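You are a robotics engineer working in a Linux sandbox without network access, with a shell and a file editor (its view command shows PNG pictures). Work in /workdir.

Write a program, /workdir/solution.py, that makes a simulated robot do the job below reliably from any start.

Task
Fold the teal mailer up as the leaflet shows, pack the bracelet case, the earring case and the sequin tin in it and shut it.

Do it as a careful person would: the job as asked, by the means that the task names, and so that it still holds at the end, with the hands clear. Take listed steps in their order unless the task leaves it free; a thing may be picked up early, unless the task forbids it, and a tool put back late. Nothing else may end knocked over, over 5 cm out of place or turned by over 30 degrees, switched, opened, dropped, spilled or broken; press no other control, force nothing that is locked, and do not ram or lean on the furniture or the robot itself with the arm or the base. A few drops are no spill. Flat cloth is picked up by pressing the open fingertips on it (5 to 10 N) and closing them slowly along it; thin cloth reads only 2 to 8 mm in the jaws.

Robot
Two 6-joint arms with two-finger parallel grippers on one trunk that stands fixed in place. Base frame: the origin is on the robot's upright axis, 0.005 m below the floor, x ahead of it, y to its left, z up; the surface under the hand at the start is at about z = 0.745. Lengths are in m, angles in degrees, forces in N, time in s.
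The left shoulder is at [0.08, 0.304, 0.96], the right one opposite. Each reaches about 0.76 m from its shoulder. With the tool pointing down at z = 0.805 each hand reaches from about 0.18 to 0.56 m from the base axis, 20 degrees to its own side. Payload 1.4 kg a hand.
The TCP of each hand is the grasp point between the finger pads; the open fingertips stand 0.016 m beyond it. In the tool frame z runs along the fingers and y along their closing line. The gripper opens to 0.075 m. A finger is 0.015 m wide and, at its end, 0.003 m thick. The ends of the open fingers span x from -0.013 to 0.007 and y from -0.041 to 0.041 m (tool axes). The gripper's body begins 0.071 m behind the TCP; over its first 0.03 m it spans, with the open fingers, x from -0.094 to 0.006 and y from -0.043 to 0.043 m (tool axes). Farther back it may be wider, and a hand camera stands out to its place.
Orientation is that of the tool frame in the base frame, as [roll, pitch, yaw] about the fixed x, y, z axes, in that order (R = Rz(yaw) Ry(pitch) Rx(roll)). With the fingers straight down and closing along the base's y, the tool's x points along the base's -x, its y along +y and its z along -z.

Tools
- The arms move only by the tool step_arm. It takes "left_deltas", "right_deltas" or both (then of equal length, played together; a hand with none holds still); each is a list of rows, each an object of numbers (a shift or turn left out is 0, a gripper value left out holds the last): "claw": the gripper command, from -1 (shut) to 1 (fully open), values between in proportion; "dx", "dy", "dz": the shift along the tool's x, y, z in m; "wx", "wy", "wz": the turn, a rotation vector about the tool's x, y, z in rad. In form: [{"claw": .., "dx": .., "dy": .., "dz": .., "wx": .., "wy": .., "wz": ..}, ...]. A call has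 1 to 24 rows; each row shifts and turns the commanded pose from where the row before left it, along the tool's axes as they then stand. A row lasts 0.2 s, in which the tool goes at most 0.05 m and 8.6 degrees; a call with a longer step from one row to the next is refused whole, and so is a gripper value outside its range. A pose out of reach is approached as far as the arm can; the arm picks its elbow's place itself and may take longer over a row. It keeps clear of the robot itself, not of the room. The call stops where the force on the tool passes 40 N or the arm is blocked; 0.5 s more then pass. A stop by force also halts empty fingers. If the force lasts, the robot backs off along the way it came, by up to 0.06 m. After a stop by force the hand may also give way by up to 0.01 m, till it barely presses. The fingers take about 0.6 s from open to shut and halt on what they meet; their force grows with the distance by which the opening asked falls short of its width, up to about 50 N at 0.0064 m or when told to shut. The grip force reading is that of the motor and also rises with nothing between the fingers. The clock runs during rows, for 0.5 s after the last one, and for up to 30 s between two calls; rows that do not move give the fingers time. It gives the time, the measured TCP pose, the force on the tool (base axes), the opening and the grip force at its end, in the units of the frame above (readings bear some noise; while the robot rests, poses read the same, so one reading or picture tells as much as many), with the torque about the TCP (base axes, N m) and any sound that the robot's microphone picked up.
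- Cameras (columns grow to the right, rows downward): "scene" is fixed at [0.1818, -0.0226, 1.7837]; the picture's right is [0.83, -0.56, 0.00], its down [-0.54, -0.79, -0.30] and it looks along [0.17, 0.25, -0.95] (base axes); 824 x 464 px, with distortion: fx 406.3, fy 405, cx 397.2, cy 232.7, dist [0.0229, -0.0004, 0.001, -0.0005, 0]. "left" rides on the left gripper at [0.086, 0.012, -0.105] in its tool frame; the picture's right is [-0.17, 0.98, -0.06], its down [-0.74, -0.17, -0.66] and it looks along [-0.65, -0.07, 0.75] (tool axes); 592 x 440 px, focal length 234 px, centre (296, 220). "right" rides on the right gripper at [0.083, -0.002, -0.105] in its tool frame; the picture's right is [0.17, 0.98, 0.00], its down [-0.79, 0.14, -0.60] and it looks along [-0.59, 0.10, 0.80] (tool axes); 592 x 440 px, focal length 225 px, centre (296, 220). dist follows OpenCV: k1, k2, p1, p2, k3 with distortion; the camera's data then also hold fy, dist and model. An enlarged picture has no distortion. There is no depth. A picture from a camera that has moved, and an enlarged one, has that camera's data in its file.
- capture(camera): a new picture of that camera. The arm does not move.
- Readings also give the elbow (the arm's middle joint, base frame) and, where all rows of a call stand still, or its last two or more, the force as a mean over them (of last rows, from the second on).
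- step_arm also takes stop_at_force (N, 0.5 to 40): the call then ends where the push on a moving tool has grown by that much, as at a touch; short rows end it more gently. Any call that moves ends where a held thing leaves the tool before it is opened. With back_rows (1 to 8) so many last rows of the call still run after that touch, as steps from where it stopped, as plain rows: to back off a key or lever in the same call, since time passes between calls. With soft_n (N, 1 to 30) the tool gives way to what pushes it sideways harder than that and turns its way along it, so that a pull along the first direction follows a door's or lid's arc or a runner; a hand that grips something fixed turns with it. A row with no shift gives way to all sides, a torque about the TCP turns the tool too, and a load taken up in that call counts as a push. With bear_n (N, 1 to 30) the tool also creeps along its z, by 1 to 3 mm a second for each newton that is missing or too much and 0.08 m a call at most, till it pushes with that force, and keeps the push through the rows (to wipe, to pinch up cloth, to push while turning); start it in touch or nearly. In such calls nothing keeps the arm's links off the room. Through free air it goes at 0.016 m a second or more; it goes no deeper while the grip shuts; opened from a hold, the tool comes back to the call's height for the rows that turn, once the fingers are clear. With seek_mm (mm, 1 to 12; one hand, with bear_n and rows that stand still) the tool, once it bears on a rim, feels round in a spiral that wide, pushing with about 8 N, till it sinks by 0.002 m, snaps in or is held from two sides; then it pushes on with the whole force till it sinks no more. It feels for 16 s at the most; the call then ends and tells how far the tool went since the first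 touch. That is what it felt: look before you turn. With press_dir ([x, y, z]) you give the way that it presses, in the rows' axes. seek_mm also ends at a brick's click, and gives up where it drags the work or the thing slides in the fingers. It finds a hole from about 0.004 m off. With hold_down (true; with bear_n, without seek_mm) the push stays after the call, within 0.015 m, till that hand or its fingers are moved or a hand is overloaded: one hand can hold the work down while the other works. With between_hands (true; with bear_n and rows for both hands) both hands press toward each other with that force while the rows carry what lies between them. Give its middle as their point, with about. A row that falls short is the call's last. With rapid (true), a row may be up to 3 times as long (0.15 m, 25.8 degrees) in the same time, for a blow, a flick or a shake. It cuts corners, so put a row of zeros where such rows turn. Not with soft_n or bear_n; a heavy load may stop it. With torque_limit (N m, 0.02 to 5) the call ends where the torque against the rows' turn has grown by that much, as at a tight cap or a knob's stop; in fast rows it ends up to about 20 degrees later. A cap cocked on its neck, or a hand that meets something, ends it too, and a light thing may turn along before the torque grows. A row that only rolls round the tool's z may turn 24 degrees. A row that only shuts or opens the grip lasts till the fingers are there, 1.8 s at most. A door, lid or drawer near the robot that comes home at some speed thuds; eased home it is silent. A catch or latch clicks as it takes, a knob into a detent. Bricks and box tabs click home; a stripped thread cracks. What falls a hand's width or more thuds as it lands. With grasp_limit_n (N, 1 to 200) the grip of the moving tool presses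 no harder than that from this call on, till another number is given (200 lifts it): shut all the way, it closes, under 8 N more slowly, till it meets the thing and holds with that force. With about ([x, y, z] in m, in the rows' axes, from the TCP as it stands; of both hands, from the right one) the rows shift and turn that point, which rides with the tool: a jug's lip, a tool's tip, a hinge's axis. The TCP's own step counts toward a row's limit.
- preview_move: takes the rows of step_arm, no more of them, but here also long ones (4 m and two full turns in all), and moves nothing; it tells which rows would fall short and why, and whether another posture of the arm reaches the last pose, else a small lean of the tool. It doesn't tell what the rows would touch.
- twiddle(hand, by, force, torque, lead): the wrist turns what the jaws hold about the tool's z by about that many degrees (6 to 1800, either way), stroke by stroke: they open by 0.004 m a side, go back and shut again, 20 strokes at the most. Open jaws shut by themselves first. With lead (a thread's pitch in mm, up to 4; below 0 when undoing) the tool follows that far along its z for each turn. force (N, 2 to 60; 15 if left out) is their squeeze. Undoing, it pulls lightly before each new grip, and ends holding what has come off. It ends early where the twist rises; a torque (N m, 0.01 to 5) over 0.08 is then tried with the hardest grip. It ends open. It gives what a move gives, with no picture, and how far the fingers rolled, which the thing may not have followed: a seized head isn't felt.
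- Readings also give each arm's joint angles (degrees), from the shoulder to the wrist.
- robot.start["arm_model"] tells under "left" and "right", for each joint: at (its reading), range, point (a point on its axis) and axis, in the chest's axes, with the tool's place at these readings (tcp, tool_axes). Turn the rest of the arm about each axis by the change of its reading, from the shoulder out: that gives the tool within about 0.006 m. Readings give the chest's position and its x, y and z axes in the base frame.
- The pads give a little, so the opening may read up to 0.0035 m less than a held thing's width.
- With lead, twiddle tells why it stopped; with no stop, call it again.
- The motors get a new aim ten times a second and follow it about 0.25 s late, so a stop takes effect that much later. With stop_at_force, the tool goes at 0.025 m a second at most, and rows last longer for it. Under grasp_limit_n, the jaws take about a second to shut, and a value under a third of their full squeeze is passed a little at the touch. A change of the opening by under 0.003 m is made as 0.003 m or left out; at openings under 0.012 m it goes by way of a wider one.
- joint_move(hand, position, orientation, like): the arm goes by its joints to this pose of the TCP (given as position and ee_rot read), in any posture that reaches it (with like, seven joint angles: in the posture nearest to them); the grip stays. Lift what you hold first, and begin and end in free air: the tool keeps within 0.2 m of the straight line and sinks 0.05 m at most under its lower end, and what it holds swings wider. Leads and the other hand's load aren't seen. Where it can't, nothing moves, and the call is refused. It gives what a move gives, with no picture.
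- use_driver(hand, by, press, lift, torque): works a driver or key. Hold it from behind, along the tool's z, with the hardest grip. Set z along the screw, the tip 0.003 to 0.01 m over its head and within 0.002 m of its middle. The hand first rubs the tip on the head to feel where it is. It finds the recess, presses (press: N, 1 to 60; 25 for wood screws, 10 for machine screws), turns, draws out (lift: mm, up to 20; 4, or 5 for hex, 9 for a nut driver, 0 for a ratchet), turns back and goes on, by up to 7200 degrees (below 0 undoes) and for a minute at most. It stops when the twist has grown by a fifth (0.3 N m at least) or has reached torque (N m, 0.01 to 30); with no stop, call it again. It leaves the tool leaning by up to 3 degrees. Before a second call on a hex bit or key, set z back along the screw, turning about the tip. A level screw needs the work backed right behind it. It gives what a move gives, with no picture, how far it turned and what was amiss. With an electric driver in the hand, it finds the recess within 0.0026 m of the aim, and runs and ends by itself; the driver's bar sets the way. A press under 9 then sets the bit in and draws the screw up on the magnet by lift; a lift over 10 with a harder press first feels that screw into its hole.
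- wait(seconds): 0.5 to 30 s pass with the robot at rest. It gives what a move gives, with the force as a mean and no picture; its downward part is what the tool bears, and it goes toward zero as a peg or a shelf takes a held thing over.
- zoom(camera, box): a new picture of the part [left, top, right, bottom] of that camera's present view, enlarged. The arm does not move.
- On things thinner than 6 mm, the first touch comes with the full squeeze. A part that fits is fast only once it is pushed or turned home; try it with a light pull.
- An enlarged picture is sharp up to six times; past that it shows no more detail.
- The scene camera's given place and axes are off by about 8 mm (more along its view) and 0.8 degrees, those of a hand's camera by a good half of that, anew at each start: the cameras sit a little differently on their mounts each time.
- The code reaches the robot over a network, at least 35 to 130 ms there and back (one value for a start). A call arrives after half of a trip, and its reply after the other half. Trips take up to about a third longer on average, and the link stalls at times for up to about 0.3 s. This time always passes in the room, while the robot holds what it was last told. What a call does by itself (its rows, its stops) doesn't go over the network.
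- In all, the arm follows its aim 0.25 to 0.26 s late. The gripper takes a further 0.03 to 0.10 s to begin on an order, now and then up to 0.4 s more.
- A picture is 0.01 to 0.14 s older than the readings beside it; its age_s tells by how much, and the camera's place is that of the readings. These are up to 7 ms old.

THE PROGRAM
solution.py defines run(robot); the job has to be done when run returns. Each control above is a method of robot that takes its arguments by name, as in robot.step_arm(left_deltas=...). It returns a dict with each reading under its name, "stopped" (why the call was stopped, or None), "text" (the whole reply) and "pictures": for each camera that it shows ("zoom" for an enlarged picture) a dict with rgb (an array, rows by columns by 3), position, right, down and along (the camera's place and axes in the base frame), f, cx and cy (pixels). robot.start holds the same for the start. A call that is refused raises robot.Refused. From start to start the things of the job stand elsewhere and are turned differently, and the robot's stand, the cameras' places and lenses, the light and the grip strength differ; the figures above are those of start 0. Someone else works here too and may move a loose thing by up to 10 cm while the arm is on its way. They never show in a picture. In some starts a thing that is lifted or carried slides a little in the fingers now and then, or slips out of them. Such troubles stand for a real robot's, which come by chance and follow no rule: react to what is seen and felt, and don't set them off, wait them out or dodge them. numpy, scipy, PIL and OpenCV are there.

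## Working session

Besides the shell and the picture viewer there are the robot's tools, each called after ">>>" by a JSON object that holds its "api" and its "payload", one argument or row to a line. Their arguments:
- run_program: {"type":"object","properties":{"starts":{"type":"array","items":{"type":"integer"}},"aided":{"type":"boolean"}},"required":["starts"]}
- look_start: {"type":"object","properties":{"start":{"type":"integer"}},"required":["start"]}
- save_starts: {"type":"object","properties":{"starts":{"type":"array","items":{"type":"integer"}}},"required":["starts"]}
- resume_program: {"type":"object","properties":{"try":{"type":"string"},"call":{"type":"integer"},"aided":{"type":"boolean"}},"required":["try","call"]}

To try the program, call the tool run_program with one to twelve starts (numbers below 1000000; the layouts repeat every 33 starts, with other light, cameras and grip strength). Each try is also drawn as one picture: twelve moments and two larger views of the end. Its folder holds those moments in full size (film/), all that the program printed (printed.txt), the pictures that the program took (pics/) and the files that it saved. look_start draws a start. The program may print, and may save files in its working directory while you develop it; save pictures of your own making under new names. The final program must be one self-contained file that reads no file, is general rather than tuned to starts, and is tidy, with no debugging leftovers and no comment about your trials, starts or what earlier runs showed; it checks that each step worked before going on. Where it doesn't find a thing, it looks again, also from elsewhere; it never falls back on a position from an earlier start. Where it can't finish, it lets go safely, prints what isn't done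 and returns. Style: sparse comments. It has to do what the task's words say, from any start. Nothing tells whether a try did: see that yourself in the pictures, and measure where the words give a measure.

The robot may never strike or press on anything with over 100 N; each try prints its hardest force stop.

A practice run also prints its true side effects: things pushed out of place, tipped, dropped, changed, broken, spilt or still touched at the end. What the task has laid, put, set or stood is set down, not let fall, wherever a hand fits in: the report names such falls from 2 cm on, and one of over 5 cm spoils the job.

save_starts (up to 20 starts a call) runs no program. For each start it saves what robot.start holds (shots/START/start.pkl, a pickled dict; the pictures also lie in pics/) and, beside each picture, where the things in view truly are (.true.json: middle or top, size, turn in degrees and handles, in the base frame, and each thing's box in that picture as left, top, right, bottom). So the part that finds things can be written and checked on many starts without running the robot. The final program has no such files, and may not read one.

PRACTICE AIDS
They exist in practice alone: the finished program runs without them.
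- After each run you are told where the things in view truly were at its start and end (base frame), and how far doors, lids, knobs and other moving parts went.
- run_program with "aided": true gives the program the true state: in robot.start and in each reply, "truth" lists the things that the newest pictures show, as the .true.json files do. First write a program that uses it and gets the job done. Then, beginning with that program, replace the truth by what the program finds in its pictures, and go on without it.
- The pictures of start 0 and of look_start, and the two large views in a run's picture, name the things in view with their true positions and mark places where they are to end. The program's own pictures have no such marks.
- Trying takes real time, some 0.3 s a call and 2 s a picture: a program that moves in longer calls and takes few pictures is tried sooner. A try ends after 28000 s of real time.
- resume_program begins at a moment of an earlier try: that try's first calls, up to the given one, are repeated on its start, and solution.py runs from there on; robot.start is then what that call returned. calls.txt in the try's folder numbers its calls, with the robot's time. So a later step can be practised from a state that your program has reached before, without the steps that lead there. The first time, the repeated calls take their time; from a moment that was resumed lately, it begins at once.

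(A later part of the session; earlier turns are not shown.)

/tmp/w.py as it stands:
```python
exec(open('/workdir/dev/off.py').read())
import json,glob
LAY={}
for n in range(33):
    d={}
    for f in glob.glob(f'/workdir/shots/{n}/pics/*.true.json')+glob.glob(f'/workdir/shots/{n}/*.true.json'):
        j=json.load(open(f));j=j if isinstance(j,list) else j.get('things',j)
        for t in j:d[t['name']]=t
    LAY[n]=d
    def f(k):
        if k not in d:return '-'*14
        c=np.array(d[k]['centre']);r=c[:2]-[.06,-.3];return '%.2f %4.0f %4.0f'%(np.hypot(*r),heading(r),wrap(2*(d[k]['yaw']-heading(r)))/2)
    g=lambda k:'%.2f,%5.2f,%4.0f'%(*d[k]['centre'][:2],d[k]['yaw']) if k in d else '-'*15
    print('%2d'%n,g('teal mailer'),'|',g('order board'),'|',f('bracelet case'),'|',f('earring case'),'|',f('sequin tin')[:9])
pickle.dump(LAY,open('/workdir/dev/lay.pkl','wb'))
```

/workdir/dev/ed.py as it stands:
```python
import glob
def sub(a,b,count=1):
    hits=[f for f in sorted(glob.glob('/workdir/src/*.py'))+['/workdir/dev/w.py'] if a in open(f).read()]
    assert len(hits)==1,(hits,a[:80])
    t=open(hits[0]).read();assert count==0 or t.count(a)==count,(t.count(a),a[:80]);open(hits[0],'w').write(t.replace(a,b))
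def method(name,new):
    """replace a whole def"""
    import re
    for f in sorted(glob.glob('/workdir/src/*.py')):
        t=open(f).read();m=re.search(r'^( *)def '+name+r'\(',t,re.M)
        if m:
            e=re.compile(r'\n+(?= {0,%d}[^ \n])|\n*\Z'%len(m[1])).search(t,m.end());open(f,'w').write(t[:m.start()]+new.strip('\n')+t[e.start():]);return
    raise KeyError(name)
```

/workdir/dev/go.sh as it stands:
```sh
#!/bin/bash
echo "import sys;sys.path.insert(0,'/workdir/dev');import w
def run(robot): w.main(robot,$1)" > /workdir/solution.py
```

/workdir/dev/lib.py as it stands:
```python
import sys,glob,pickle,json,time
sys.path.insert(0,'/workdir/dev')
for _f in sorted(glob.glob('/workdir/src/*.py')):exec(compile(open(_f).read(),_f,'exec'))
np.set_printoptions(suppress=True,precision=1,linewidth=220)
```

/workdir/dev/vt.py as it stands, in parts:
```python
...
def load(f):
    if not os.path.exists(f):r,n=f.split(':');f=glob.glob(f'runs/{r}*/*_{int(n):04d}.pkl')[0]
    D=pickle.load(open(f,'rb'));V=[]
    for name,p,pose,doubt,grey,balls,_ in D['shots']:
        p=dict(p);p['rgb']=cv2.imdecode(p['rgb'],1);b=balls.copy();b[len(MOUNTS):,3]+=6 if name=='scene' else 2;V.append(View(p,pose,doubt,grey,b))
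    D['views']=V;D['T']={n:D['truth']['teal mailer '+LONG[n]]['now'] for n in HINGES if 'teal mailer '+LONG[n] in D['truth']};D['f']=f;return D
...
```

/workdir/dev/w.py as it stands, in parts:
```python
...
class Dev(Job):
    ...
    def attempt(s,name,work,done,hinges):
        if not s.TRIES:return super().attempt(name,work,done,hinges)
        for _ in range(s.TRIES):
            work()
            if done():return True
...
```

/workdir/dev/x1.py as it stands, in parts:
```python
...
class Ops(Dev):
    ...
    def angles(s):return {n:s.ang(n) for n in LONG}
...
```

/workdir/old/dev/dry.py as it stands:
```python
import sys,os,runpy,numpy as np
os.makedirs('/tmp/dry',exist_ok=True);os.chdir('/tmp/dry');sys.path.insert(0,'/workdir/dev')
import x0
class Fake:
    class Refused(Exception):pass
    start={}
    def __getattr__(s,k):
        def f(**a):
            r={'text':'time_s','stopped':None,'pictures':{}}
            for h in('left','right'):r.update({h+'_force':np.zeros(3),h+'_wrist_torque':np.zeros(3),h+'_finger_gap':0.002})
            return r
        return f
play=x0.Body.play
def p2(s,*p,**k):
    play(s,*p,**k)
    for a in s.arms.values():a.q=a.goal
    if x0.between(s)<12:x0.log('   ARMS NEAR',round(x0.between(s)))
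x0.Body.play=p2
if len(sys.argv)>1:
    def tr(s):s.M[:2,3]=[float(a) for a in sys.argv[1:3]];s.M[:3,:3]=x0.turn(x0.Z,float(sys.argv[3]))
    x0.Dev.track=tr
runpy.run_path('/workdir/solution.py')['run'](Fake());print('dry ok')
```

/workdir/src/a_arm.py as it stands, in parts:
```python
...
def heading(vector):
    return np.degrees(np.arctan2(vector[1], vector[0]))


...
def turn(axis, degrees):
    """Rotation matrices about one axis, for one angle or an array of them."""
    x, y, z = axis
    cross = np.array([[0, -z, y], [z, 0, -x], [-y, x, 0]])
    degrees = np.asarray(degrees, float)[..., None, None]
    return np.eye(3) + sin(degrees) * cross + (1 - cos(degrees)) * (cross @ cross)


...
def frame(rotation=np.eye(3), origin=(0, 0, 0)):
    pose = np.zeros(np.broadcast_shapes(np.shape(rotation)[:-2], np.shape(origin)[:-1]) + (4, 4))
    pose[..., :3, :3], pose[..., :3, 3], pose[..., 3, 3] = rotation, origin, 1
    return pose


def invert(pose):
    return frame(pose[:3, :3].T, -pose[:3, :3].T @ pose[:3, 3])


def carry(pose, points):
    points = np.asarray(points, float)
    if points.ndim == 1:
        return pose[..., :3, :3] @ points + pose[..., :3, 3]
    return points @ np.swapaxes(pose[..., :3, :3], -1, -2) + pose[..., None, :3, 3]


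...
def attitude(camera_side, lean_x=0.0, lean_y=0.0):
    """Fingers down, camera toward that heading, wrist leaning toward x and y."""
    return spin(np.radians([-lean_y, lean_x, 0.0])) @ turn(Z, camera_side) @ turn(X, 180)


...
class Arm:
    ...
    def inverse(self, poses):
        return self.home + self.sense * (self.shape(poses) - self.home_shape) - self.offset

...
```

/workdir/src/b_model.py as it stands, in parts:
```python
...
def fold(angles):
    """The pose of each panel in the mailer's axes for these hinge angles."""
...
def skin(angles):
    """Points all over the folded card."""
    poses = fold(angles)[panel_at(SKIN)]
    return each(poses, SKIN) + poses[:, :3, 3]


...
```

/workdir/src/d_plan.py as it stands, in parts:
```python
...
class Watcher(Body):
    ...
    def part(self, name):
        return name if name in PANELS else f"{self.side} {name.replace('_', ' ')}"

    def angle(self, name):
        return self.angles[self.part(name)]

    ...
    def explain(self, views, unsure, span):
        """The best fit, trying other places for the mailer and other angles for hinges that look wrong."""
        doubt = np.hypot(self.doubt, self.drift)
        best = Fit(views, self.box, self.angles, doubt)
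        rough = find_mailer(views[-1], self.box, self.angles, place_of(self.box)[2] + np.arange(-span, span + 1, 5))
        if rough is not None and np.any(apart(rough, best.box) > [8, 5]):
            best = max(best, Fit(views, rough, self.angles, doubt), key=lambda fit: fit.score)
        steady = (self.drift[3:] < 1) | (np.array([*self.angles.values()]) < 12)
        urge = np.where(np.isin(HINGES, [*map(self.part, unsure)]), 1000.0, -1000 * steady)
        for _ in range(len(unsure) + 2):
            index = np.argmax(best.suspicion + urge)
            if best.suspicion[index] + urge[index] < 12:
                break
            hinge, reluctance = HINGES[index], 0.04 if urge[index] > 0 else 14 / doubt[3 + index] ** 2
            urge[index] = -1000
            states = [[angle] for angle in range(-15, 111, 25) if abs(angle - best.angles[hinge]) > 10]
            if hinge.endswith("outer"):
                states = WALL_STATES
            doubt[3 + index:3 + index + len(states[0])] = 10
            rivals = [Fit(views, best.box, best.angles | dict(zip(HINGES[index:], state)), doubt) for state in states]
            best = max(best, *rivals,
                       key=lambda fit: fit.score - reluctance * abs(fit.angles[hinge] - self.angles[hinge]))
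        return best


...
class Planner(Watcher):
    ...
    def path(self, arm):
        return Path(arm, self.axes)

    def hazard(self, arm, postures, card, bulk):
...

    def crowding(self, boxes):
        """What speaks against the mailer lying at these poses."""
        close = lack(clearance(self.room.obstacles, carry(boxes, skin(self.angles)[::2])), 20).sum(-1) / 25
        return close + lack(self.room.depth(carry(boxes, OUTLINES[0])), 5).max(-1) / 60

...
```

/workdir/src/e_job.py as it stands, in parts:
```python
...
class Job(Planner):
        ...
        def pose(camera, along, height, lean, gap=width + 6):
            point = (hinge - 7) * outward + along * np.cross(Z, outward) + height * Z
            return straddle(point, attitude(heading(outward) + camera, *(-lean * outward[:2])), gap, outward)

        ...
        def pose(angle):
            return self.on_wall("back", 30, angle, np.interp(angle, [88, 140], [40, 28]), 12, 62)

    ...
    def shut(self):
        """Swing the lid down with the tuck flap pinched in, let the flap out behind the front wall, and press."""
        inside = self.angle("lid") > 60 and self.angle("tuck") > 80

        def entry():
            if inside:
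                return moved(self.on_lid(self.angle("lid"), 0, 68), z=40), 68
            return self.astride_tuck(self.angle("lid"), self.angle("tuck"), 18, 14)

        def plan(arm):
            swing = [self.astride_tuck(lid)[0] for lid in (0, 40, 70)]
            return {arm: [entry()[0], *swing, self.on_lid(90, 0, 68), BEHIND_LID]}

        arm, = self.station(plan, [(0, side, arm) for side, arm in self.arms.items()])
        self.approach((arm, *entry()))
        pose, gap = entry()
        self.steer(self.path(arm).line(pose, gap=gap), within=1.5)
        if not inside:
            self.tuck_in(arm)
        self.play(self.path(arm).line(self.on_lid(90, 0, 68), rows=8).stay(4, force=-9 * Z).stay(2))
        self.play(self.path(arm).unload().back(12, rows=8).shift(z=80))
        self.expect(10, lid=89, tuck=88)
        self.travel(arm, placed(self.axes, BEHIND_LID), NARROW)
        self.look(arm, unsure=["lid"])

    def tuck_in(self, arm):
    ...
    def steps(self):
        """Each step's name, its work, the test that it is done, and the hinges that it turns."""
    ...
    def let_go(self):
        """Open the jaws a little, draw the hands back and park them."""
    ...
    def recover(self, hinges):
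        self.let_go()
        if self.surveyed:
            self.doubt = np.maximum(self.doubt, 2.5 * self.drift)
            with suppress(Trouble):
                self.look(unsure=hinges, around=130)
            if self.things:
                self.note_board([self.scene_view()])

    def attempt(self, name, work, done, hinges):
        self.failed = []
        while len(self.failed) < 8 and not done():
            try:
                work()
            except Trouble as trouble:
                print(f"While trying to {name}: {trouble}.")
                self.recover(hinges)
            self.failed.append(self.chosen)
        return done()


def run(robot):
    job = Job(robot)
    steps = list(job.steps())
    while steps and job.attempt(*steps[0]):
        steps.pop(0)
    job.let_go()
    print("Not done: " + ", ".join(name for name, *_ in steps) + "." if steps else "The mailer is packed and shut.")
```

View /workdir/dev/a.png

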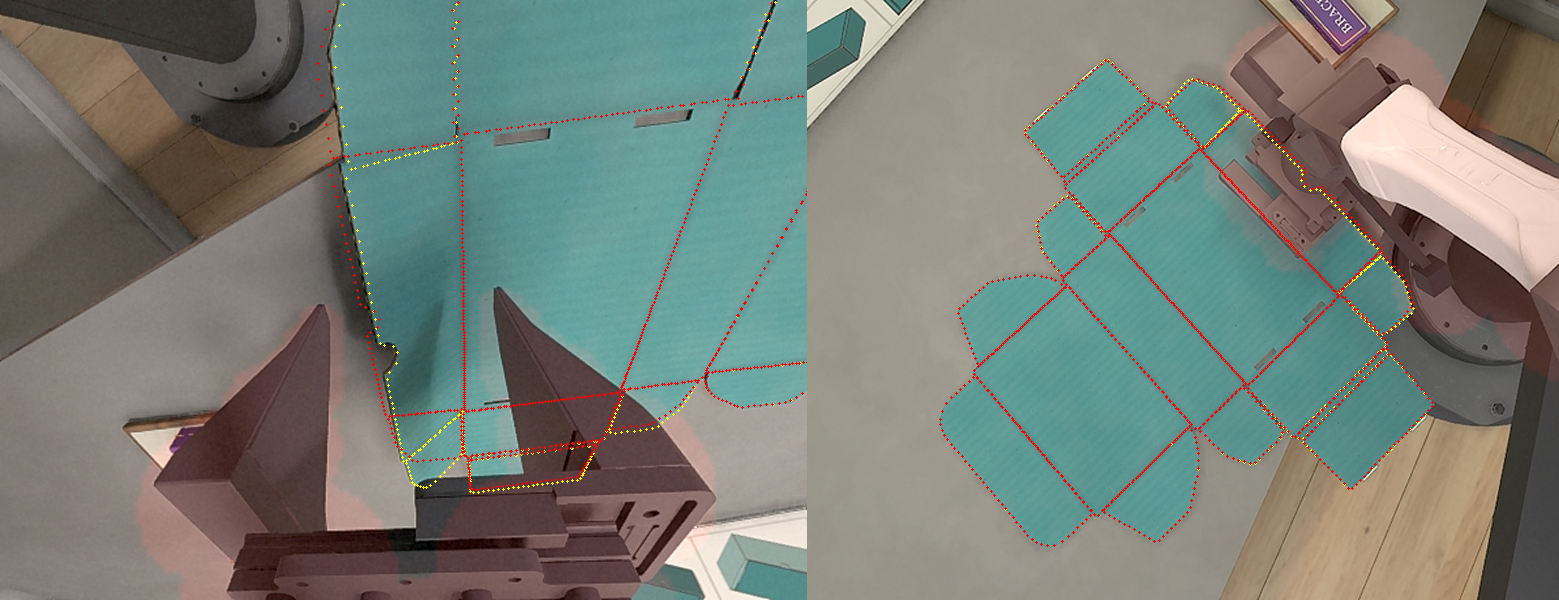

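```bash
cd /workdir; cat > /tmp/e1.py <<'EOF'
import sys;sys.path.insert(0,'/workdir/dev')
from ed import *
sub('''        steady = (self.drift[3:] < 1) | (np.array([*self.angles.values()]) < 12)
''','''        # The tuck flap is mostly seen edge on, and may then look wrong at any angle.
        steady = (self.drift[3:] < 1) | (np.array([*self.angles.values()]) < 12) | np.isin(HINGES, "tuck")
''')
sub('''        self.look(arm, unsure=["lid"])
''','''        self.look(arm, unsure=["lid", "tuck"])
''')
sub('''    def crowding(self, boxes):
''','''    def inspect(self, hinges):
        """Look from aside as well, since different angles can look alike from above."""
        index, ways = NAMES.index(self.part(hinges[0])), np.arange(180, 361, 15)
        aim = carry(fold(self.angles)[index], OUTLINES[index].mean(0))
        poses = self.box @ frame(turn(Z, ways), aim) @ frame(attitude(0, 30), (110, 0, 130))
        card = cKDTree(carry(self.box, skin(self.angles)))
        costs = {arm: self.hazard(arm, arm.inverse(poses), card, 0) - 50 * sin(ways) for arm in self.arms.values()}
        arm = min(costs, key=lambda arm: costs[arm].min())
        self.travel(arm, poses[costs[arm].argmin()], NARROW)
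        self.look(arm, unsure=hinges)

    def crowding(self, boxes):
''')
sub('''                self.look(unsure=hinges, around=130)
''','''                self.look(unsure=hinges, around=130)
            with suppress(Trouble):
                if hinges:
                    self.inspect([*dict.fromkeys(hinges + ["front"] * (not self.latched))])
''')
sub('''    while steps and job.attempt(*steps[0]):
        steps.pop(0)
    job.let_go()
    print("Not done: " + ", ".join(name for name, *_ in steps) + "." if steps else "The mailer is packed and shut.")
''','''    while steps and job.attempt(*steps[0]):
        steps.pop(0)
    job.let_go()
    left = ", ".join(name for name, *_ in steps)
    print(f"Not done: {left}." if steps else "The mailer is packed and shut.")
''')
EOF
python3 /tmp/e1.py; cat > /tmp/t2.py <<'EOF'
exec(open('/workdir/dev/vt.py').read().split("if __name__")[0])
import w
class K(Job):
    def travel(s,arm,pose,gap=None):
        card=cKDTree(carry(s.box,skin(s.angles)));P=invert(s.box)@pose;O.append(f'[{s.step-1}]{arm.name[0]}{heading(P[:,0]):.0f}/{s.hazard(arm,arm.inverse(pose[None]),card,0)[0]:.0f}')
    def look(s,*a,**k):pass
for r in (25,19,17):
    O=[]
    for k in range(3,24):
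        J=K.__new__(K);J.__dict__=pickle.load(open(f'runs/119_start{r}/ck{k:02d}.pkl','rb'))[2];h=list(J.steps())[k-1][3]
        if h:J.inspect(h)
    print(*O)
EOF
python3 /tmp/t2.py; sed -n 175,345p src/c_sight.py
```

```text
[2]l-0/0 [3]l-0/0 [4]l-15/0 [5]l180/0 [6]r180/0 [7]l180/0 [8]l180/0 [9]l180/0 [10]r-0/0 [11]r-0/0 [12]l180/0 [13]r-0/0 [19]r-15/0 [20]r-0/0 [21]r-0/0 [22]l180/0
[2]l-30/0 [3]l0/0 [4]l180/0 [5]l180/0 [6]r180/0 [7]l180/0 [8]r-0/0 [9]l-180/0 [10]l180/0 [11]l180/0 [12]r-0/0 [13]r-0/0 [19]r-15/0 [20]l180/0 [21]r-0/0 [22]l180/0
[2]l180/0 [3]l-0/0 [4]l180/0 [5]l180/0 [6]r180/0 [7]l180/0 [8]r-0/0 [9]l180/0 [10]l180/0 [11]l180/0 [12]r-0/0 [13]l180/0 [19]r-0/0 [20]l180/0 [21]r-0/0 [22]l180/0


# -------------------------------------------------------------------- room

CELL = 4
GRID = np.stack(np.meshgrid(np.arange(0, 940, CELL), np.arange(-760, 900, CELL), 0.0, indexing="ij"), -1)[:, :, 0]
MOUNTS = np.array([[60, y, z, 62] for y in (-300, 300) for z in (870, 930, 990)])


def disc(radius):
    return cv2.getStructuringElement(cv2.MORPH_ELLIPSE, (2 * radius + 1,) * 2)


def from_above(view, height):
    """The pixels of a level grid, and which of its cells the robot leaves in sight."""
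    cells, lens = GRID + height * Z, view.pose[:3, 3]
    pixels = view.pixels(cells)
    seen = pick(view.hidden, pixels, 1) < 0.05
    for top in (800, 850):
        x, y, _ = np.moveaxis(cells + (lens - cells) * (top - height) / (lens[2] - height), -1, 0)
        seen &= (x > 165) | (np.abs(y) > 445)
    return pixels, seen


def shading(view, height):
    """The colours of a level grid, how sharply they change, and which cells are in sight."""
    pixels, seen = from_above(view, height)
    light = np.log(cv2.GaussianBlur(pick(view.rgb, pixels), (0, 0), 0.7) + 8)
    return light, cv2.morphologyEx(light, cv2.MORPH_GRADIENT, disc(1)).max(-1), cv2.erode(np.uint8(seen), disc(3)) > 0


def find_mailer(view, box, angles, yaws):
    """The pose at which the mailer's shape covers the most teal, or None."""
    height, lens = box[2, 3], view.pose[:3, 3] - box[:3, 3]
    pixels, seen = from_above(view, height)
    teal = (pick(view.teal, pixels) > 0.5) & (pick(view.tint, pixels)[..., 1] < 0.3)
    votes = np.float32(seen * (2.0 * teal - 1))
    outlines = [carry(pose, outline) for pose, outline in zip(fold(angles), OUTLINES)]
    best, pose = 0.2, None
    for yaw in yaws:
        card = np.zeros((171, 171), np.float32)
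        for outline in outlines:
            rays = outline @ turn(Z, yaw).T - lens
            cv2.fillPoly(card, [np.int32((lens - rays * lens[2] / rays[:, 2:])[:, 1::-1] / CELL + 85.5)], 1)
        score = cv2.filter2D(votes, -1, 2 * card - cv2.dilate(card, disc(4)), borderType=cv2.BORDER_CONSTANT)
        if score.max() / card.sum() > best:
            best, pose = score.max() / card.sum(), level(*GRID.reshape(-1, 3)[score.argmax(), :2], yaw, height)
    return pose


class Room:
    """The table's front edge and what stands on the table beside the mailer."""

    def __init__(self, views, box, board, things):
        self.height = box[2, 3]
        colours, contrast = np.full(GRID.shape, np.nan, np.float32), np.full(GRID.shape[:2], np.inf)
        for view in views:
            light, steps, seen = shading(view, self.height)
            colours[seen], contrast[seen] = np.fmax(colours, light)[seen], np.minimum(contrast, steps)[seen]
        card = cv2.dilate(np.uint8(panel_at(carry(invert(box), GRID)) >= 0), disc(3)) > 0
        colours[card] = np.nan
        self.edge = self.front_edge(colours, box)
        rough = np.uint8((contrast > 0.13) & np.isfinite(contrast) & ~card & (self.depth(GRID) > 16))
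        _, labels, stats, _ = cv2.connectedComponentsWithStats(rough)
        self.clutter = (rough > 0) & (stats[labels, cv2.CC_STAT_AREA] > 25)
        cells = GRID[::2, ::2][self.clutter[::2, ::2]]
        cells = cells[np.any(np.abs(carry(invert(board), cells))[:, :2] > BOARD_HALF[:2] + 45, 1)]
        cells = np.vstack([cells + 4 * Z] + [cells[::2] + z * Z for z in range(25, 200, 25)]) + self.height * Z
        self.fixed = np.vstack([cells, carry(board, BOARD_SKIN)])
        self.set_out(board, things)

    def set_out(self, board, things):
        rims = [carry(pose, rim(name)) for name, pose in things.items()]
        self.obstacles = cKDTree(np.vstack([self.fixed, carry(board, BOARD_SKIN), *rims]))

    @staticmethod
    def front_edge(colours, box):
        """The line x = a + b y across which the colour changes the most steadily."""
        a, b = np.meshgrid(np.arange(100, 420, 3.0), np.arange(-0.4, 0.4, 0.01))
        y = np.arange(-450, 750, 8.0)
        cells = (np.stack(np.broadcast_arrays(y, a[..., None] + b[..., None] * y), -1) - GRID[0, 0, 1::-1]) / CELL
        step = np.abs(pick(colours, cells + [0, 1.5], np.nan) - pick(colours, cells - [0, 1.5], np.nan)).max(-1)
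        beyond = np.abs(pick(colours, cells + [0, 9], np.nan) - pick(colours, cells + [0, 2], np.nan)).max(-1)
        score = np.nansum(np.minimum(step, 0.2) - np.minimum(beyond, 0.2) - 0.04, -1)
        score[a + b * box[1, 3] > box[0, 3] - 50] = 0
        best = score.argmax()
        return (a.flat[best], b.flat[best]) if score.max() > 1 else (150.0, 0.0)

    def depth(self, points):
        """How far points lie behind the table's front edge."""
        return points[..., 0] - self.edge[0] - self.edge[1] * points[..., 1]


# ------------------------------------------------------------------ things

THICK, BOARD = 17, 9
BOARD_HALF = np.array([145, 50, 0])
BOARD_SKIN = np.mgrid[-1:1:31j, -1:1:11j, :1].reshape(3, -1).T * BOARD_HALF
# Length, width, the turn after which it looks the same, and tint.
THINGS = {
    "bracelet case": (100, 40, 180, (0.27, 0.49)),
    "earring case": (50, 50, 90, (0.86, 0.03)),
    "sequin tin": (44, 44, 15, (0.21, -0.77)),
}
COMPASS = turn(Z, np.arange(0, 360, 15)) @ X


def corners(name):
    """The corners of a thing's coloured part, from the middle of its underside."""
    long, wide, period, _ = THINGS[name]
    if period < 90:
        return np.vstack([(wide / 2 - 2.5) * COMPASS + THICK * Z, (wide / 2 - 0.5) * COMPASS + 10 * Z])
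    return np.array(list(product((-long / 2, long / 2), (-wide / 2, wide / 2), (4, THICK))))


def rim(name):
    """Points round a thing's top."""
    long, wide, period, _ = THINGS[name]
    ring = COMPASS if period < 90 else COMPASS / np.abs(COMPASS).max(1)[:, None]
    return ring * [long / 2, wide / 2, 0] + THICK * Z


def find_board(view, points, height):
    """The pose at which the board's outline lies on sharp edges and takes in the most of these points."""
    def outline(margin, middle):
        ends = (BOARD_HALF + margin) * [[1, 1, 0], [1, -1, 0], [-1, -1, 0], [-1, 1, 0]] @ turn(Z, yaw).T
        return [np.int32((ends + middle)[:, 1::-1] / CELL + 0.5)]

    _, steps, seen = shading(view, height)
    votes, best, pose = np.float32(np.where(seen, np.minimum(steps, 0.4), 0.15)), -np.inf, None
    for yaw in range(0, 180, 2):
        inner, outer = (cv2.polylines(np.zeros((85, 85)), outline(margin, 42 * CELL), True, 1) for margin in (-2, 16))
        score = cv2.filter2D(votes, -1, inner / inner.sum() - 0.5 * outer / outer.sum())
        for point in points:
            score += cv2.fillPoly(0 * votes, outline(-12, point - GRID[0, 0]), 0.1)
        if score.max() > best:
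            best, pose = score.max(), level(*GRID.reshape(-1, 3)[score.argmax(), :2], yaw, height)
    return pose


def patches(view, name, distance):
    """Outlines of the patches that have a thing's colour. From high above, the tin may glare instead."""
    *_, period, colour = THINGS[name]
    along = view.tint @ np.float32(unit(colour))
    masks = [(along > 0.45 * length(colour)) & (along > cos(28) * length(view.tint))]
    masks += [view.rgb[..., 0] > light for light in (205, 228, 248) if period < 90 and distance > 500]
    for mask in masks:
        mask = cv2.morphologyEx(np.uint8(mask), cv2.MORPH_CLOSE, disc(1 + int(4 * view.picture["f"] / distance)))
        yield from sorted(cv2.findContours(mask, cv2.RETR_EXTERNAL, cv2.CHAIN_APPROX_NONE)[0], key=len)[-20:]


def find_thing(view, name, height):
    """For each patch of its colour: how badly that suits its shape (mm), and the pose that it gives."""
    lens, ways = view.picture, COMPASS[:, :2].T
    for patch in patches(view, name, view.pose[2, 3] - height):
        rays = np.c_[patch[:, 0] - [lens["cx"], lens["cy"]], np.full(len(patch), lens["f"])] @ view.pose[:3, :3].T
        scales = (height + THICK - view.pose[2, 3]) / np.minimum(rays[:, 2:], -1e-3)
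        middle, size, yaw = cv2.minAreaRect(np.float32(view.pose[:2, 3] + scales * rays[:, :2]))
        if min(size) < 28 or max(size) > 1.6 * THINGS[name][0] or scales.mean() > 4:
            continue
        guess, extent = level(*middle, yaw + 90 * np.argmax(size), height), (patch[:, 0] @ ways).max(0) + 0.4

        def misfit(change):
            return scales.mean() * ((view.pixels(carry(guess @ level(*change), corners(name))) @ ways).max(0) - extent)

        result = least_squares(misfit, np.zeros(3), x_scale=5, max_nfev=12)
        yield result.fun.std() + abs(result.fun.mean()) / 4, guess @ level(*result.x)
```

```bash
cd /workdir; cat > /tmp/e1.py <<'EOF'
import sys;sys.path.insert(0,'/workdir/dev')
from ed import *
sub('''            except Trouble as trouble:
                print(f"While''','''            except (Trouble, ValueError) as trouble:
                print(f"While''')
EOF
python3 /tmp/e1.py; grep -n "def look" -A8 dev/dry.py | head -20; bash dev/go.sh "STOP=False"; python3 -c "
exec(open('/workdir/dev/lib.py').read())"
```

```text
34:    def look(s,*a,**k):
35-        if 14<s.angles['front']<25:s.angles['front']=25
36-    def travel(s,arm,pose,gap=None,bulk=0):
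37-        s.Q=[];super().travel(arm,pose,gap,bulk);h=np.sqrt(s.hazard(arm,np.array(s.Q),cKDTree(carry(s.box,skin(s.angles))),bulk))
38-        if h.max()>24:log('  travel',arm.name,(32-h).astype(int))
39-    def tow(s,arm,way,boxes):
40-        super().tow(arm,way,boxes);E=np.random.default_rng(s.robot.n).normal(size=3)*[3,3,1.5];s.box=s.box@level(*E+[0,12*(s.front_slope<90),0]);s.pen([*boxes,s.box])
41-    def drag(s,arm,pose,boxes):
42-        super().drag(arm,pose,boxes)
```

>>> {"api": "run_program", "payload": {
  "starts": [27,28,29,30,31,32,34,37,44,49,53,57],
  "aided": true
}}

```text
start 27: the program ran to its end; ended at 1438 s after 746 calls; force stops 1, the hardest at 40 N; side effects: none; picture: runs/121_start27/film.png
truly, at the start (base frame, m): teal mailer middle [0.375, 0.022, 0.735], turned -96.0 degrees; bracelet case middle [0.425, -0.367, 0.751], turned -1.0 degrees; teal mailer inside top [0.379, 0.022, 0.736], turned -96.0 degrees; earring case middle [0.359, -0.309, 0.751], turned -159.0 degrees; sequin tin middle [0.28, -0.254, 0.751], turned -113.0 degrees; teal mailer front wall middle [0.283, 0.031, 0.735], turned to 0.0 degrees (shut 90.0, open 0.0); order board middle [0.372, -0.324, 0.738], turned -126.0 degrees; teal mailer right inner wall middle [0.356, -0.176, 0.735], turned to 0.0 degrees (shut 90.0, open 0.0); teal mailer right front ear middle [0.272, -0.091, 0.735], turned to -0.0 degrees (shut 90.0, open 0.0); teal mailer right wall top middle [0.359, -0.142, 0.735], turned to 0.0 degrees (shut 90.0, open 0.0); teal mailer right outer wall middle [0.363, -0.107, 0.735], turned to 0.0 degrees (shut 90.0, open 0.0); teal mailer left front ear middle [0.296, 0.153, 0.735], turned to -0.0 degrees (shut 90.0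, open 0.0); teal mailer left outer wall middle [0.388, 0.152, 0.735], turned to 0.0 degrees (shut 90.0, open 0.0); teal mailer back wall middle [0.468, 0.013, 0.735], turned to -0.0 degrees (shut 90.0, open 0.0); teal mailer left wall top middle [0.391, 0.186, 0.735], turned to 0.0 degrees (shut 90.0, open 0.0); teal mailer right back ear middle [0.455, -0.108, 0.735], turned to 0.0 degrees (shut 90.0, open 0.0)
truly, at the end (base frame, m): teal mailer middle [0.421, 0.041, 0.735], turned -81.0 degrees; order board middle [0.372, -0.324, 0.738], turned -126.0 degrees; polishing cloth middle [0.679, 0.567, 0.749], its own corners [[0.747, 0.629, 0.734], [0.699, 0.649, 0.741], [0.631, 0.476, 0.734], [0.755, 0.537, 0.746]], 30% lying open
truly, parts that move: teal mailer front wall turns from 90 (shut) to 0 (open) degrees: 0 at the start, 0 to 149.3 on the way, 89.2 at the end; teal mailer right inner wall turns from 90 (shut) to 0 (open) degrees: 0 at the start, -5.3 to 110.4 on the way, 89 at the end; teal mailer right front ear turns from 90 (shut) to 0 (open) degrees: -0 at the start, -30 to 153.4 on the way, 89.5 at the end; teal mailer right wall top turns from 90 (shut) to 0 (open) degrees: 0 at the start, 0 to 106.8 on the way, 90.4 at the end; teal mailer right outer wall turns from 90 (shut) to 0 (open) degrees: 0 at the start, 0 to 90.4 on the way, 89.6 at the end; teal mailer left front ear turns from 90 (shut) to 0 (open) degrees: -0 at the start, -30 to 152.2 on the way, 89.5 at the end; teal mailer left outer wall turns from 90 (shut) to 0 (open) degrees: 0 at the start, 0 to 90.4 on the way, 89.6 at the end; teal mailer back wall turns from 90 (shut) to 0 (open) degrees: -0 at the start, -0.1 to 155.7 on the way, 91.2 at the end
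While trying to lock the left wall: stopped in row 2 (left hand): the force on the tool passed its limit at 40 N (the readings are from after the stop); the commanded pose is now the measured one.
While trying to pack the sequin tin: the sequin tin is not in sight.

start 28: the program ran to its end; ended at 1983 s after 958 calls; force stops 1, the hardest at 72 N; side effects: none; picture: runs/121_start28/film.png
truly, at the start (base frame, m): teal mailer middle [0.316, 0.206, 0.736], turned -80.0 degrees; bracelet case middle [0.527, -0.137, 0.752], turned -46.0 degrees; teal mailer inside top [0.32, 0.206, 0.738], turned -80.0 degrees; earring case middle [0.433, -0.16, 0.752], turned -152.0 degrees; sequin tin middle [0.345, -0.151, 0.752], turned -71.0 degrees; teal mailer front wall middle [0.225, 0.189, 0.736], turned to 0.0 degrees (shut 90.0, open 0.0); teal mailer right outer wall middle [0.339, 0.078, 0.736], turned to 0.0 degrees (shut 90.0, open 0.0); teal mailer right front ear middle [0.247, 0.069, 0.736], turned to -0.0 degrees (shut 90.0, open 0.0); teal mailer back wall middle [0.408, 0.222, 0.736], turned to -0.0 degrees (shut 90.0, open 0.0); teal mailer right wall top middle [0.345, 0.043, 0.736], turned to 0.0 degrees (shut 90.0, open 0.0); teal mailer right back ear middle [0.428, 0.101, 0.736], turned to 0.0 degrees (shut 90.0, open 0.0); teal mailer left front ear middle [0.204, 0.31, 0.736], turned to -0.0 degrees (shut 90.0, open 0.0); teal mailer left outer wall middle [0.293, 0.334, 0.736], turned to 0.0 degrees (shut 90.0, open 0.0); teal mailer right inner wall middle [0.351, 0.009, 0.736], turned to 0.0 degrees (shut 90.0, open 0.0); teal mailer left wall top middle [0.287, 0.368, 0.736], turned to 0.0 degrees (shut 90.0,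 open 0.0); teal mailer left back ear middle [0.385, 0.342, 0.736], turned to 0.0 degrees (shut 90.0, open 0.0)
truly, at the end (base frame, m): teal mailer middle [0.402, 0.088, 0.736], turned -71.0 degrees; bracelet case middle [0.428, 0.103, 0.746], turned 110.0 degrees; teal mailer inside top [0.406, 0.089, 0.738], turned -71.0 degrees; earring case middle [0.395, 0.054, 0.746], turned -71.0 degrees; sequin tin middle [0.373, 0.111, 0.746], turned -41.0 degrees; polishing cloth middle [0.328, 0.77, 0.754], its own corners [[0.365, 0.87, 0.735], [0.307, 0.853, 0.741], [0.329, 0.674, 0.736], [0.417, 0.776, 0.749]], 29% lying open; order board middle [0.45, -0.151, 0.739], turned -79.0 degrees; teal mailer right wall top middle [0.433, -0.002, 0.799], turned to 89.0 degrees (shut 90.0, open 0.0); teal mailer right front ear middle [0.401, -0.013, 0.767], turned to 89.5 degrees (shut 90.0, open 0.0); teal mailer right outer wall middle [0.434, -0.005, 0.768], turned to 89.6 degrees (shut 90.0, open 0.0); teal mailer right inner wall middle [0.432, 0.002, 0.768], turned to 90.3 degrees (shut 90.0, open 0.0); teal mailer right lid wing middle [0.513, 0.026, 0.86], turned to -69.0 degrees (shut 90.0, open 0.0); teal mailer left lid wing middle [0.425, 0.213, 0.86], turned to 0.1 degrees (shut 90.0, open 0.0); teal mailer right back ear middle [0.466, 0.01, 0.767], turned to 89.5 degrees (shut 90.0, open 0.0); teal mailer tuck flap middle [0.454, 0.106, 0.945], turned to 19.1 degrees (shut 90.0, open 0.0); teal mailer front wall middle [0.344, 0.068, 0.767], turned to 89.8 degrees (shut 90.0, open 0.0)
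truly, parts that move: teal mailer front wall turns from 90 (shut) to 0 (open) degrees: 0 at the start, 0 to 147.8 on the way, 89.8 at the end; teal mailer right outer wall turns from 90 (shut) to 0 (open) degrees: 0 at the start, -3.5 to 90.4 on the way, 89.6 at the end; teal mailer right front ear turns from 90 (shut) to 0 (open) degrees: -0 at the start, -25.1 to 155.1 on the way, 89.5 at the end; teal mailer back wall turns from 90 (shut) to 0 (open) degrees: -0 at the start, -0.1 to 155.1 on the way, 89.6 at the end; teal mailer right wall top turns from 90 (shut) to 0 (open) degrees: 0 at the start, -0.7 to 101.6 on the way, 89 at the end; teal mailer right back ear turns from 90 (shut) to 0 (open) degrees: 0 at the start, -57.9 to 153.8 on the way, 89.5 at the end; teal mailer left front ear turns from 90 (shut) to 0 (open) degrees: -0 at the start, -25.1 to 153.6 on the way, 89.5 at the end; teal mailer left outer wall turns from 90 (shut) to 0 (open) degrees: 0 at the start, -0.1 to 90.4 on the way, 89.6 at the end
While trying to turn the right back ear in: stopped in row 5 (right hand): the force on the tool passed its limit at 72 N (the readings are from after the stop); the commanded pose is now the measured one.
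While trying to fold the right wing: the jaws missed the card.
While trying to fold the right wing: the jaws missed the card.
While trying to fold the right wing: the jaws missed the card.
While trying to fold the right wing: the jaws missed the card.
While trying to fold the right wing: the jaws missed the card.
While trying to fold the right wing: the jaws missed the card.
While trying to fold the right wing: the jaws missed the card.
While trying to fold the right wing: the jaws missed the card.

start 29: the program ran to its end; ended at 1418 s after 744 calls; force stops 0; side effects: none; picture: runs/121_start29/film.png
truly, at the start (base frame, m): teal mailer middle [0.358, 0.162, 0.736], turned -54.0 degrees; bracelet case middle [0.528, -0.131, 0.752], turned 20.0 degrees; teal mailer inside top [0.361, 0.165, 0.738], turned -54.0 degrees; earring case middle [0.42, -0.105, 0.752], turned -37.0 degrees; sequin tin middle [0.334, -0.126, 0.752], turned 75.0 degrees; order board middle [0.44, -0.116, 0.739], turned -91.0 degrees; teal mailer right front ear middle [0.357, 0.01, 0.736], turned to -0.0 degrees (shut 90.0, open 0.0); teal mailer front wall middle [0.283, 0.107, 0.736], turned to 0.0 degrees (shut 90.0, open 0.0); teal mailer left front ear middle [0.211, 0.206, 0.736], turned to -0.0 degrees (shut 90.0, open 0.0); teal mailer right inner wall middle [0.476, 0.002, 0.736], turned to 0.0 degrees (shut 90.0, open 0.0); teal mailer right wall top middle [0.456, 0.03, 0.736], turned to 0.0 degrees (shut 90.0, open 0.0); teal mailer left outer wall middle [0.281, 0.267, 0.736], turned to 0.0 degrees (shut 90.0, open 0.0); teal mailer right outer wall middle [0.435, 0.058, 0.736], turned to 0.0 degrees (shut 90.0, open 0.0); teal mailer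 left wall top middle [0.26, 0.295, 0.736], turned to 0.0 degrees (shut 90.0, open 0.0); teal mailer back wall middle [0.433, 0.218, 0.736], turned to -0.0 degrees (shut 90.0, open 0.0); teal mailer left back ear middle [0.359, 0.315, 0.736], turned to 0.0 degrees (shut 90.0, open 0.0)
truly, at the end (base frame, m): teal mailer middle [0.406, 0.098, 0.736], turned -76.0 degrees; order board middle [0.44, -0.114, 0.739], turned -91.0 degrees; polishing cloth middle [0.434, 0.799, 0.753], its own corners [[0.474, 0.881, 0.736], [0.422, 0.881, 0.743], [0.425, 0.703, 0.736], [0.518, 0.798, 0.748]], 29% lying open; teal mailer right wall top middle [0.429, 0.006, 0.8], turned to 88.9 degrees (shut 90.0, open 0.0); teal mailer right front ear middle [0.396, -0.003, 0.767], turned to 89.5 degrees (shut 90.0, open 0.0); teal mailer right outer wall middle [0.43, 0.003, 0.768], turned to 89.6 degrees (shut 90.0, open 0.0); teal mailer right inner wall middle [0.428, 0.009, 0.769], turned to 90.4 degrees (shut 90.0, open 0.0); teal mailer right lid wing middle [0.427, 0.015, 0.774], turned to 93.4 degrees (shut 90.0, open 0.0); teal mailer left wall top middle [0.383, 0.19, 0.8], turned to 89.0 degrees (shut 90.0, open 0.0); teal mailer left outer wall middle [0.382, 0.194, 0.768], turned to 89.6 degrees (shut 90.0, open 0.0); teal mailer left front ear middle [0.35, 0.182, 0.767], turned to 89.5 degrees (shut 90.0, open 0.0); teal mailer left inner wall middle [0.384, 0.187, 0.769], turned to 90.3 degrees (shut 90.0, open 0.0); teal mailer left lid wing middle [0.386, 0.181, 0.774], turned to 93.4 degrees (shut 90.0, open 0.0); teal mailer front wall middle [0.346, 0.083, 0.768], turned to 89.2 degrees (shut 90.0, open 0.0); teal mailer tuck flap middle [0.349, 0.084, 0.767],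 turned to 88.6 degrees (shut 90.0, open 0.0)
truly, parts that move: teal mailer right front ear turns from 90 (shut) to 0 (open) degrees: -0 at the start, -38.4 to 156.6 on the way, 89.5 at the end; teal mailer front wall turns from 90 (shut) to 0 (open) degrees: 0 at the start, 0 to 151.6 on the way, 89.2 at the end; teal mailer left front ear turns from 90 (shut) to 0 (open) degrees: -0 at the start, -38.4 to 152.1 on the way, 89.5 at the end; teal mailer right inner wall turns from 90 (shut) to 0 (open) degrees: 0 at the start, -2.4 to 118.9 on the way, 90.4 at the end; teal mailer right wall top turns from 90 (shut) to 0 (open) degrees: 0 at the start, -1.5 to 98.9 on the way, 88.9 at the end; teal mailer left outer wall turns from 90 (shut) to 0 (open) degrees: 0 at the start, -0.1 to 90.4 on the way, 89.6 at the end; teal mailer right outer wall turns from 90 (shut) to 0 (open) degrees: 0 at the start, 0 to 90.4 on the way, 89.6 at the end; teal mailer left wall top turns from 90 (shut) to 0 (open) degrees: 0 at the start, -0.7 to 105.6 on the way, 89 at the end

start 30: the program ran to its end; ended at 375 s after 234 calls; force stops 0; side effects: none; picture: runs/121_start30/film.png
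truly, at the start (base frame, m): teal mailer middle [0.297, 0.36, 0.745], turned -70.0 degrees; bracelet case middle [0.388, -0.035, 0.761], turned 15.0 degrees; teal mailer inside top [0.3, 0.362, 0.746], turned -70.0 degrees; earring case middle [0.5, -0.006, 0.761], turned 77.0 degrees; sequin tin middle [0.568, 0.001, 0.761], turned 180.0 degrees; teal mailer front wall middle [0.21, 0.328, 0.745], turned to 0.0 degrees (shut 90.0, open 0.0); teal mailer right front ear middle [0.253, 0.214, 0.745], turned to -0.0 degrees (shut 90.0, open 0.0); teal mailer right outer wall middle [0.342, 0.239, 0.745], turned to 0.0 degrees (shut 90.0, open 0.0); teal mailer right wall top middle [0.354, 0.206, 0.745], turned to 0.0 degrees (shut 90.0, open 0.0); teal mailer back wall middle [0.384, 0.393, 0.745], turned to -0.0 degrees (shut 90.0, open 0.0); teal mailer right inner wall middle [0.366, 0.174, 0.745], turned to 0.0 degrees (shut 90.0, open 0.0); teal mailer right back ear middle [0.425, 0.278, 0.745], turned to 0.0 degrees (shut 90.0, open 0.0); order board middle [0.478, -0.023, 0.748], turned 107.0 degrees; teal mailer left front ear middle [0.168, 0.443, 0.745], turned to -0.0 degrees (shut 90.0, open 0.0); teal mailer left outer wall middle [0.251, 0.482, 0.745], turned to 0.0 degrees (shut 90.0, open 0.0); teal mailer left wall top middle [0.239, 0.515, 0.745], turned to 0.0 degrees (shut 90.0, open 0.0)
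truly, at the end (base frame, m): teal mailer middle [0.297, 0.36, 0.745], turned -70.0 degrees; bracelet case middle [0.388, -0.035, 0.761], turned 15.0 degrees; teal mailer inside top [0.3, 0.362, 0.746], turned -70.0 degrees; earring case middle [0.5, -0.006, 0.761], turned 77.0 degrees; sequin tin middle [0.568, 0.001, 0.761], turned 180.0 degrees; teal mailer left inner wall middle [0.227, 0.547, 0.745], turned to 0.0 degrees (shut 90.0, open 0.0); teal mailer left wall top middle [0.239, 0.515, 0.745], turned to 0.0 degrees (shut 90.0, open 0.0); teal mailer left back ear middle [0.34, 0.507, 0.745], turned to 0.0 degrees (shut 90.0, open 0.0); teal mailer left outer wall middle [0.251, 0.482, 0.745], turned to 0.0 degrees (shut 90.0, open 0.0); teal mailer left lid wing middle [0.432, 0.529, 0.745], turned to 0.0 degrees (shut 90.0, open 0.0); teal mailer left front ear middle [0.168, 0.443, 0.745], turned to -0.0 degrees (shut 90.0, open 0.0); teal mailer back wall middle [0.384, 0.393, 0.745], turned to -0.0 degrees (shut 90.0, open 0.0); teal mailer lid middle [0.47, 0.425, 0.745], turned to 0.0 degrees (shut 90.0, open 0.0); teal mailer front wall middle [0.21, 0.328, 0.745], turned to 0.0 degrees (shut 90.0, open 0.0); teal mailer tuck flap middle [0.552, 0.455, 0.745], turned to -0.0 degrees (shut 90.0, open 0.0); order board middle [0.478, -0.023, 0.748], turned 107.0 degrees
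truly, parts that move: teal mailer front wall turns from 90 (shut) to 0 (open) degrees: 0 at the start, 0 to 0 on the way, 0 at the end; teal mailer right front ear turns from 90 (shut) to 0 (open) degrees: -0 at the start, -0 to -0 on the way, -0 at the end; teal mailer right outer wall turns from 90 (shut) to 0 (open) degrees: 0 at the start, 0 to 0 on the way, 0 at the end; teal mailer right wall top turns from 90 (shut) to 0 (open) degrees: 0 at the start, 0 to 0 on the way, 0 at the end; teal mailer back wall turns from 90 (shut) to 0 (open) degrees: -0 at the start, -0 to -0 on the way, -0 at the end; teal mailer right inner wall turns from 90 (shut) to 0 (open) degrees: 0 at the start, 0 to 0 on the way, 0 at the end; teal mailer right back ear turns from 90 (shut) to 0 (open) degrees: 0 at the start, 0 to 0 on the way, 0 at the end; teal mailer left front ear turns from 90 (shut) to 0 (open) degrees: -0 at the start, -0 to -0 on the way, -0 at the end
While trying to find the mailer: the hand cameras do not see the mailer well enough.
While trying to find the mailer: the hand cameras do not see the mailer well enough.
While trying to find the mailer: the hand cameras do not see the mailer well enough.
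While trying to find the mailer: the hand cameras do not see the mailer well enough.
While trying to find the mailer: the hand cameras do not see the mailer well enough.
While trying to find the mailer: the hand cameras do not see the mailer well enough.
While trying to find the mailer: the hand cameras do not see the mailer well enough.
While trying to find the mailer: the hand cameras do not see the mailer well enough.

start 31: the program ran to its end; ended at 1503 s after 807 calls; force stops 0; side effects: none; picture: runs/121_start31/film.png
truly, at the start (base frame, m): teal mailer middle [0.403, 0.079, 0.732], turned -108.0 degrees; bracelet case middle [0.464, -0.286, 0.748], turned 151.0 degrees; teal mailer inside top [0.407, 0.078, 0.734], turned -108.0 degrees; earring case middle [0.365, -0.242, 0.748], turned -115.0 degrees; sequin tin middle [0.281, -0.215, 0.748], turned 130.0 degrees; teal mailer front wall middle [0.315, 0.108, 0.732], turned to 0.0 degrees (shut 90.0, open 0.0); teal mailer right front ear middle [0.278, -0.008, 0.732], turned to -0.0 degrees (shut 90.0, open 0.0); teal mailer right inner wall middle [0.34, -0.11, 0.732], turned to 0.0 degrees (shut 90.0, open 0.0); teal mailer right wall top middle [0.351, -0.077, 0.732], turned to 0.0 degrees (shut 90.0, open 0.0); order board middle [0.376, -0.254, 0.735], turned -123.0 degrees; teal mailer right outer wall middle [0.362, -0.044, 0.732], turned to 0.0 degrees (shut 90.0, open 0.0); teal mailer left front ear middle [0.355, 0.224, 0.732], turned to -0.0 degrees (shut 90.0, open 0.0); teal mailer right back ear middle [0.452, -0.066, 0.732], turned to 0.0 degrees (shut 90.0, open 0.0); teal mailer left outer wall middle [0.444, 0.202, 0.732], turned to 0.0 degrees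 (shut 90.0, open 0.0); teal mailer back wall middle [0.492, 0.05, 0.732], turned to -0.0 degrees (shut 90.0, open 0.0); teal mailer left wall top middle [0.455, 0.236, 0.732], turned to 0.0 degrees (shut 90.0, open 0.0)
truly, at the end (base frame, m): teal mailer middle [0.414, 0.082, 0.732], turned -86.0 degrees; order board middle [0.376, -0.254, 0.735], turned -123.0 degrees; teal mailer left wall top middle [0.406, 0.177, 0.795], turned to 88.5 degrees (shut 90.0, open 0.0); polishing cloth middle [0.667, 0.626, 0.748], its own corners [[0.734, 0.689, 0.731], [0.685, 0.708, 0.738], [0.625, 0.539, 0.731], [0.745, 0.596, 0.744]], 29% lying open; teal mailer left outer wall middle [0.406, 0.181, 0.764], turned to 89.6 degrees (shut 90.0, open 0.0); teal mailer left front ear middle [0.372, 0.175, 0.763], turned to 89.5 degrees (shut 90.0, open 0.0); teal mailer left inner wall middle [0.407, 0.174, 0.764], turned to 90.8 degrees (shut 90.0, open 0.0); teal mailer left lid wing middle [0.407, 0.168, 0.769], turned to 93.6 degrees (shut 90.0, open 0.0)
truly, parts that move: teal mailer front wall turns from 90 (shut) to 0 (open) degrees: 0 at the start, 0 to 150.2 on the way, 89.2 at the end; teal mailer right front ear turns from 90 (shut) to 0 (open) degrees: -0 at the start, -33 to 155.1 on the way, 89.5 at the end; teal mailer right inner wall turns from 90 (shut) to 0 (open) degrees: 0 at the start, -0.3 to 122.1 on the way, 91.5 at the end; teal mailer right wall top turns from 90 (shut) to 0 (open) degrees: 0 at the start, -0.4 to 98.7 on the way, 87.9 at the end; teal mailer right outer wall turns from 90 (shut) to 0 (open) degrees: 0 at the start, -1.3 to 90.4 on the way, 89.6 at the end; teal mailer left front ear turns from 90 (shut) to 0 (open) degrees: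 -0 at the start, -33 to 151.2 on the way, 89.5 at the end; teal mailer right back ear turns from 90 (shut) to 0 (open) degrees: 0 at the start, -23.5 to 154.2 on the way, 89.5 at the end; teal mailer left outer wall turns from 90 (shut) to 0 (open) degrees: 0 at the start, -0.6 to 90.4 on the way, 89.6 at the end
While trying to start the right wall: an arm fell short.

start 32: the program ran to its end; ended at 1365 s after 716 calls; force stops 0; side effects: none; picture: runs/121_start32/film.png
truly, at the start (base frame, m): teal mailer middle [0.434, -0.034, 0.744], turned -84.0 degrees; bracelet case middle [0.372, -0.341, 0.76], turned -158.0 degrees; teal mailer inside top [0.438, -0.033, 0.745], turned -84.0 degrees; earring case middle [0.472, -0.32, 0.76], turned 134.0 degrees; sequin tin middle [0.552, -0.334, 0.76], turned 106.0 degrees; teal mailer front wall middle [0.341, -0.044, 0.744], turned to 0.0 degrees (shut 90.0, open 0.0); teal mailer left front ear middle [0.329, 0.078, 0.744], turned to -0.0 degrees (shut 90.0, open 0.0); order board middle [0.436, -0.33, 0.747], turned 94.0 degrees; teal mailer left outer wall middle [0.419, 0.096, 0.744], turned to 0.0 degrees (shut 90.0, open 0.0); teal mailer right front ear middle [0.356, -0.165, 0.744], turned to -0.0 degrees (shut 90.0, open 0.0); teal mailer left wall top middle [0.416, 0.13, 0.744], turned to 0.0 degrees (shut 90.0, open 0.0); teal mailer right inner wall middle [0.455, -0.232, 0.744], turned to 0.0 degrees (shut 90.0, open 0.0); teal mailer left inner wall middle [0.412, 0.164, 0.744], turned to 0.0 degrees (shut 90.0, open 0.0); teal mailer right wall top middle [0.452, -0.198, 0.744], turned to 0.0 degrees (shut 90.0, open 0.0); teal mailer right outer wall middle [0.448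, -0.163, 0.744], turned to 0.0 degrees (shut 90.0, open 0.0); teal mailer back wall middle [0.526, -0.024, 0.744], turned to -0.0 degrees (shut 90.0, open 0.0)
truly, at the end (base frame, m): order board middle [0.439, -0.328, 0.747], turned 94.0 degrees
truly, parts that move: teal mailer front wall turns from 90 (shut) to 0 (open) degrees: 0 at the start, 0 to 147.4 on the way, 89.2 at the end; teal mailer left front ear turns from 90 (shut) to 0 (open) degrees: -0 at the start, -23.9 to 158 on the way, 89.5 at the end; teal mailer left outer wall turns from 90 (shut) to 0 (open) degrees: 0 at the start, -0.1 to 90.4 on the way, 89.6 at the end; teal mailer right front ear turns from 90 (shut) to 0 (open) degrees: -0 at the start, -23.9 to 154.6 on the way, 89.5 at the end; teal mailer left wall top turns from 90 (shut) to 0 (open) degrees: 0 at the start, -0.8 to 92.6 on the way, 88.5 at the end; teal mailer right inner wall turns from 90 (shut) to 0 (open) degrees: 0 at the start, 0 to 112.5 on the way, 90.7 at the end; teal mailer left inner wall turns from 90 (shut) to 0 (open) degrees: 0 at the start, 0 to 110.1 on the way, 90.9 at the end; teal mailer right wall top turns from 90 (shut) to 0 (open) degrees: 0 at the start, -0.2 to 93.3 on the way, 88.6 at the end

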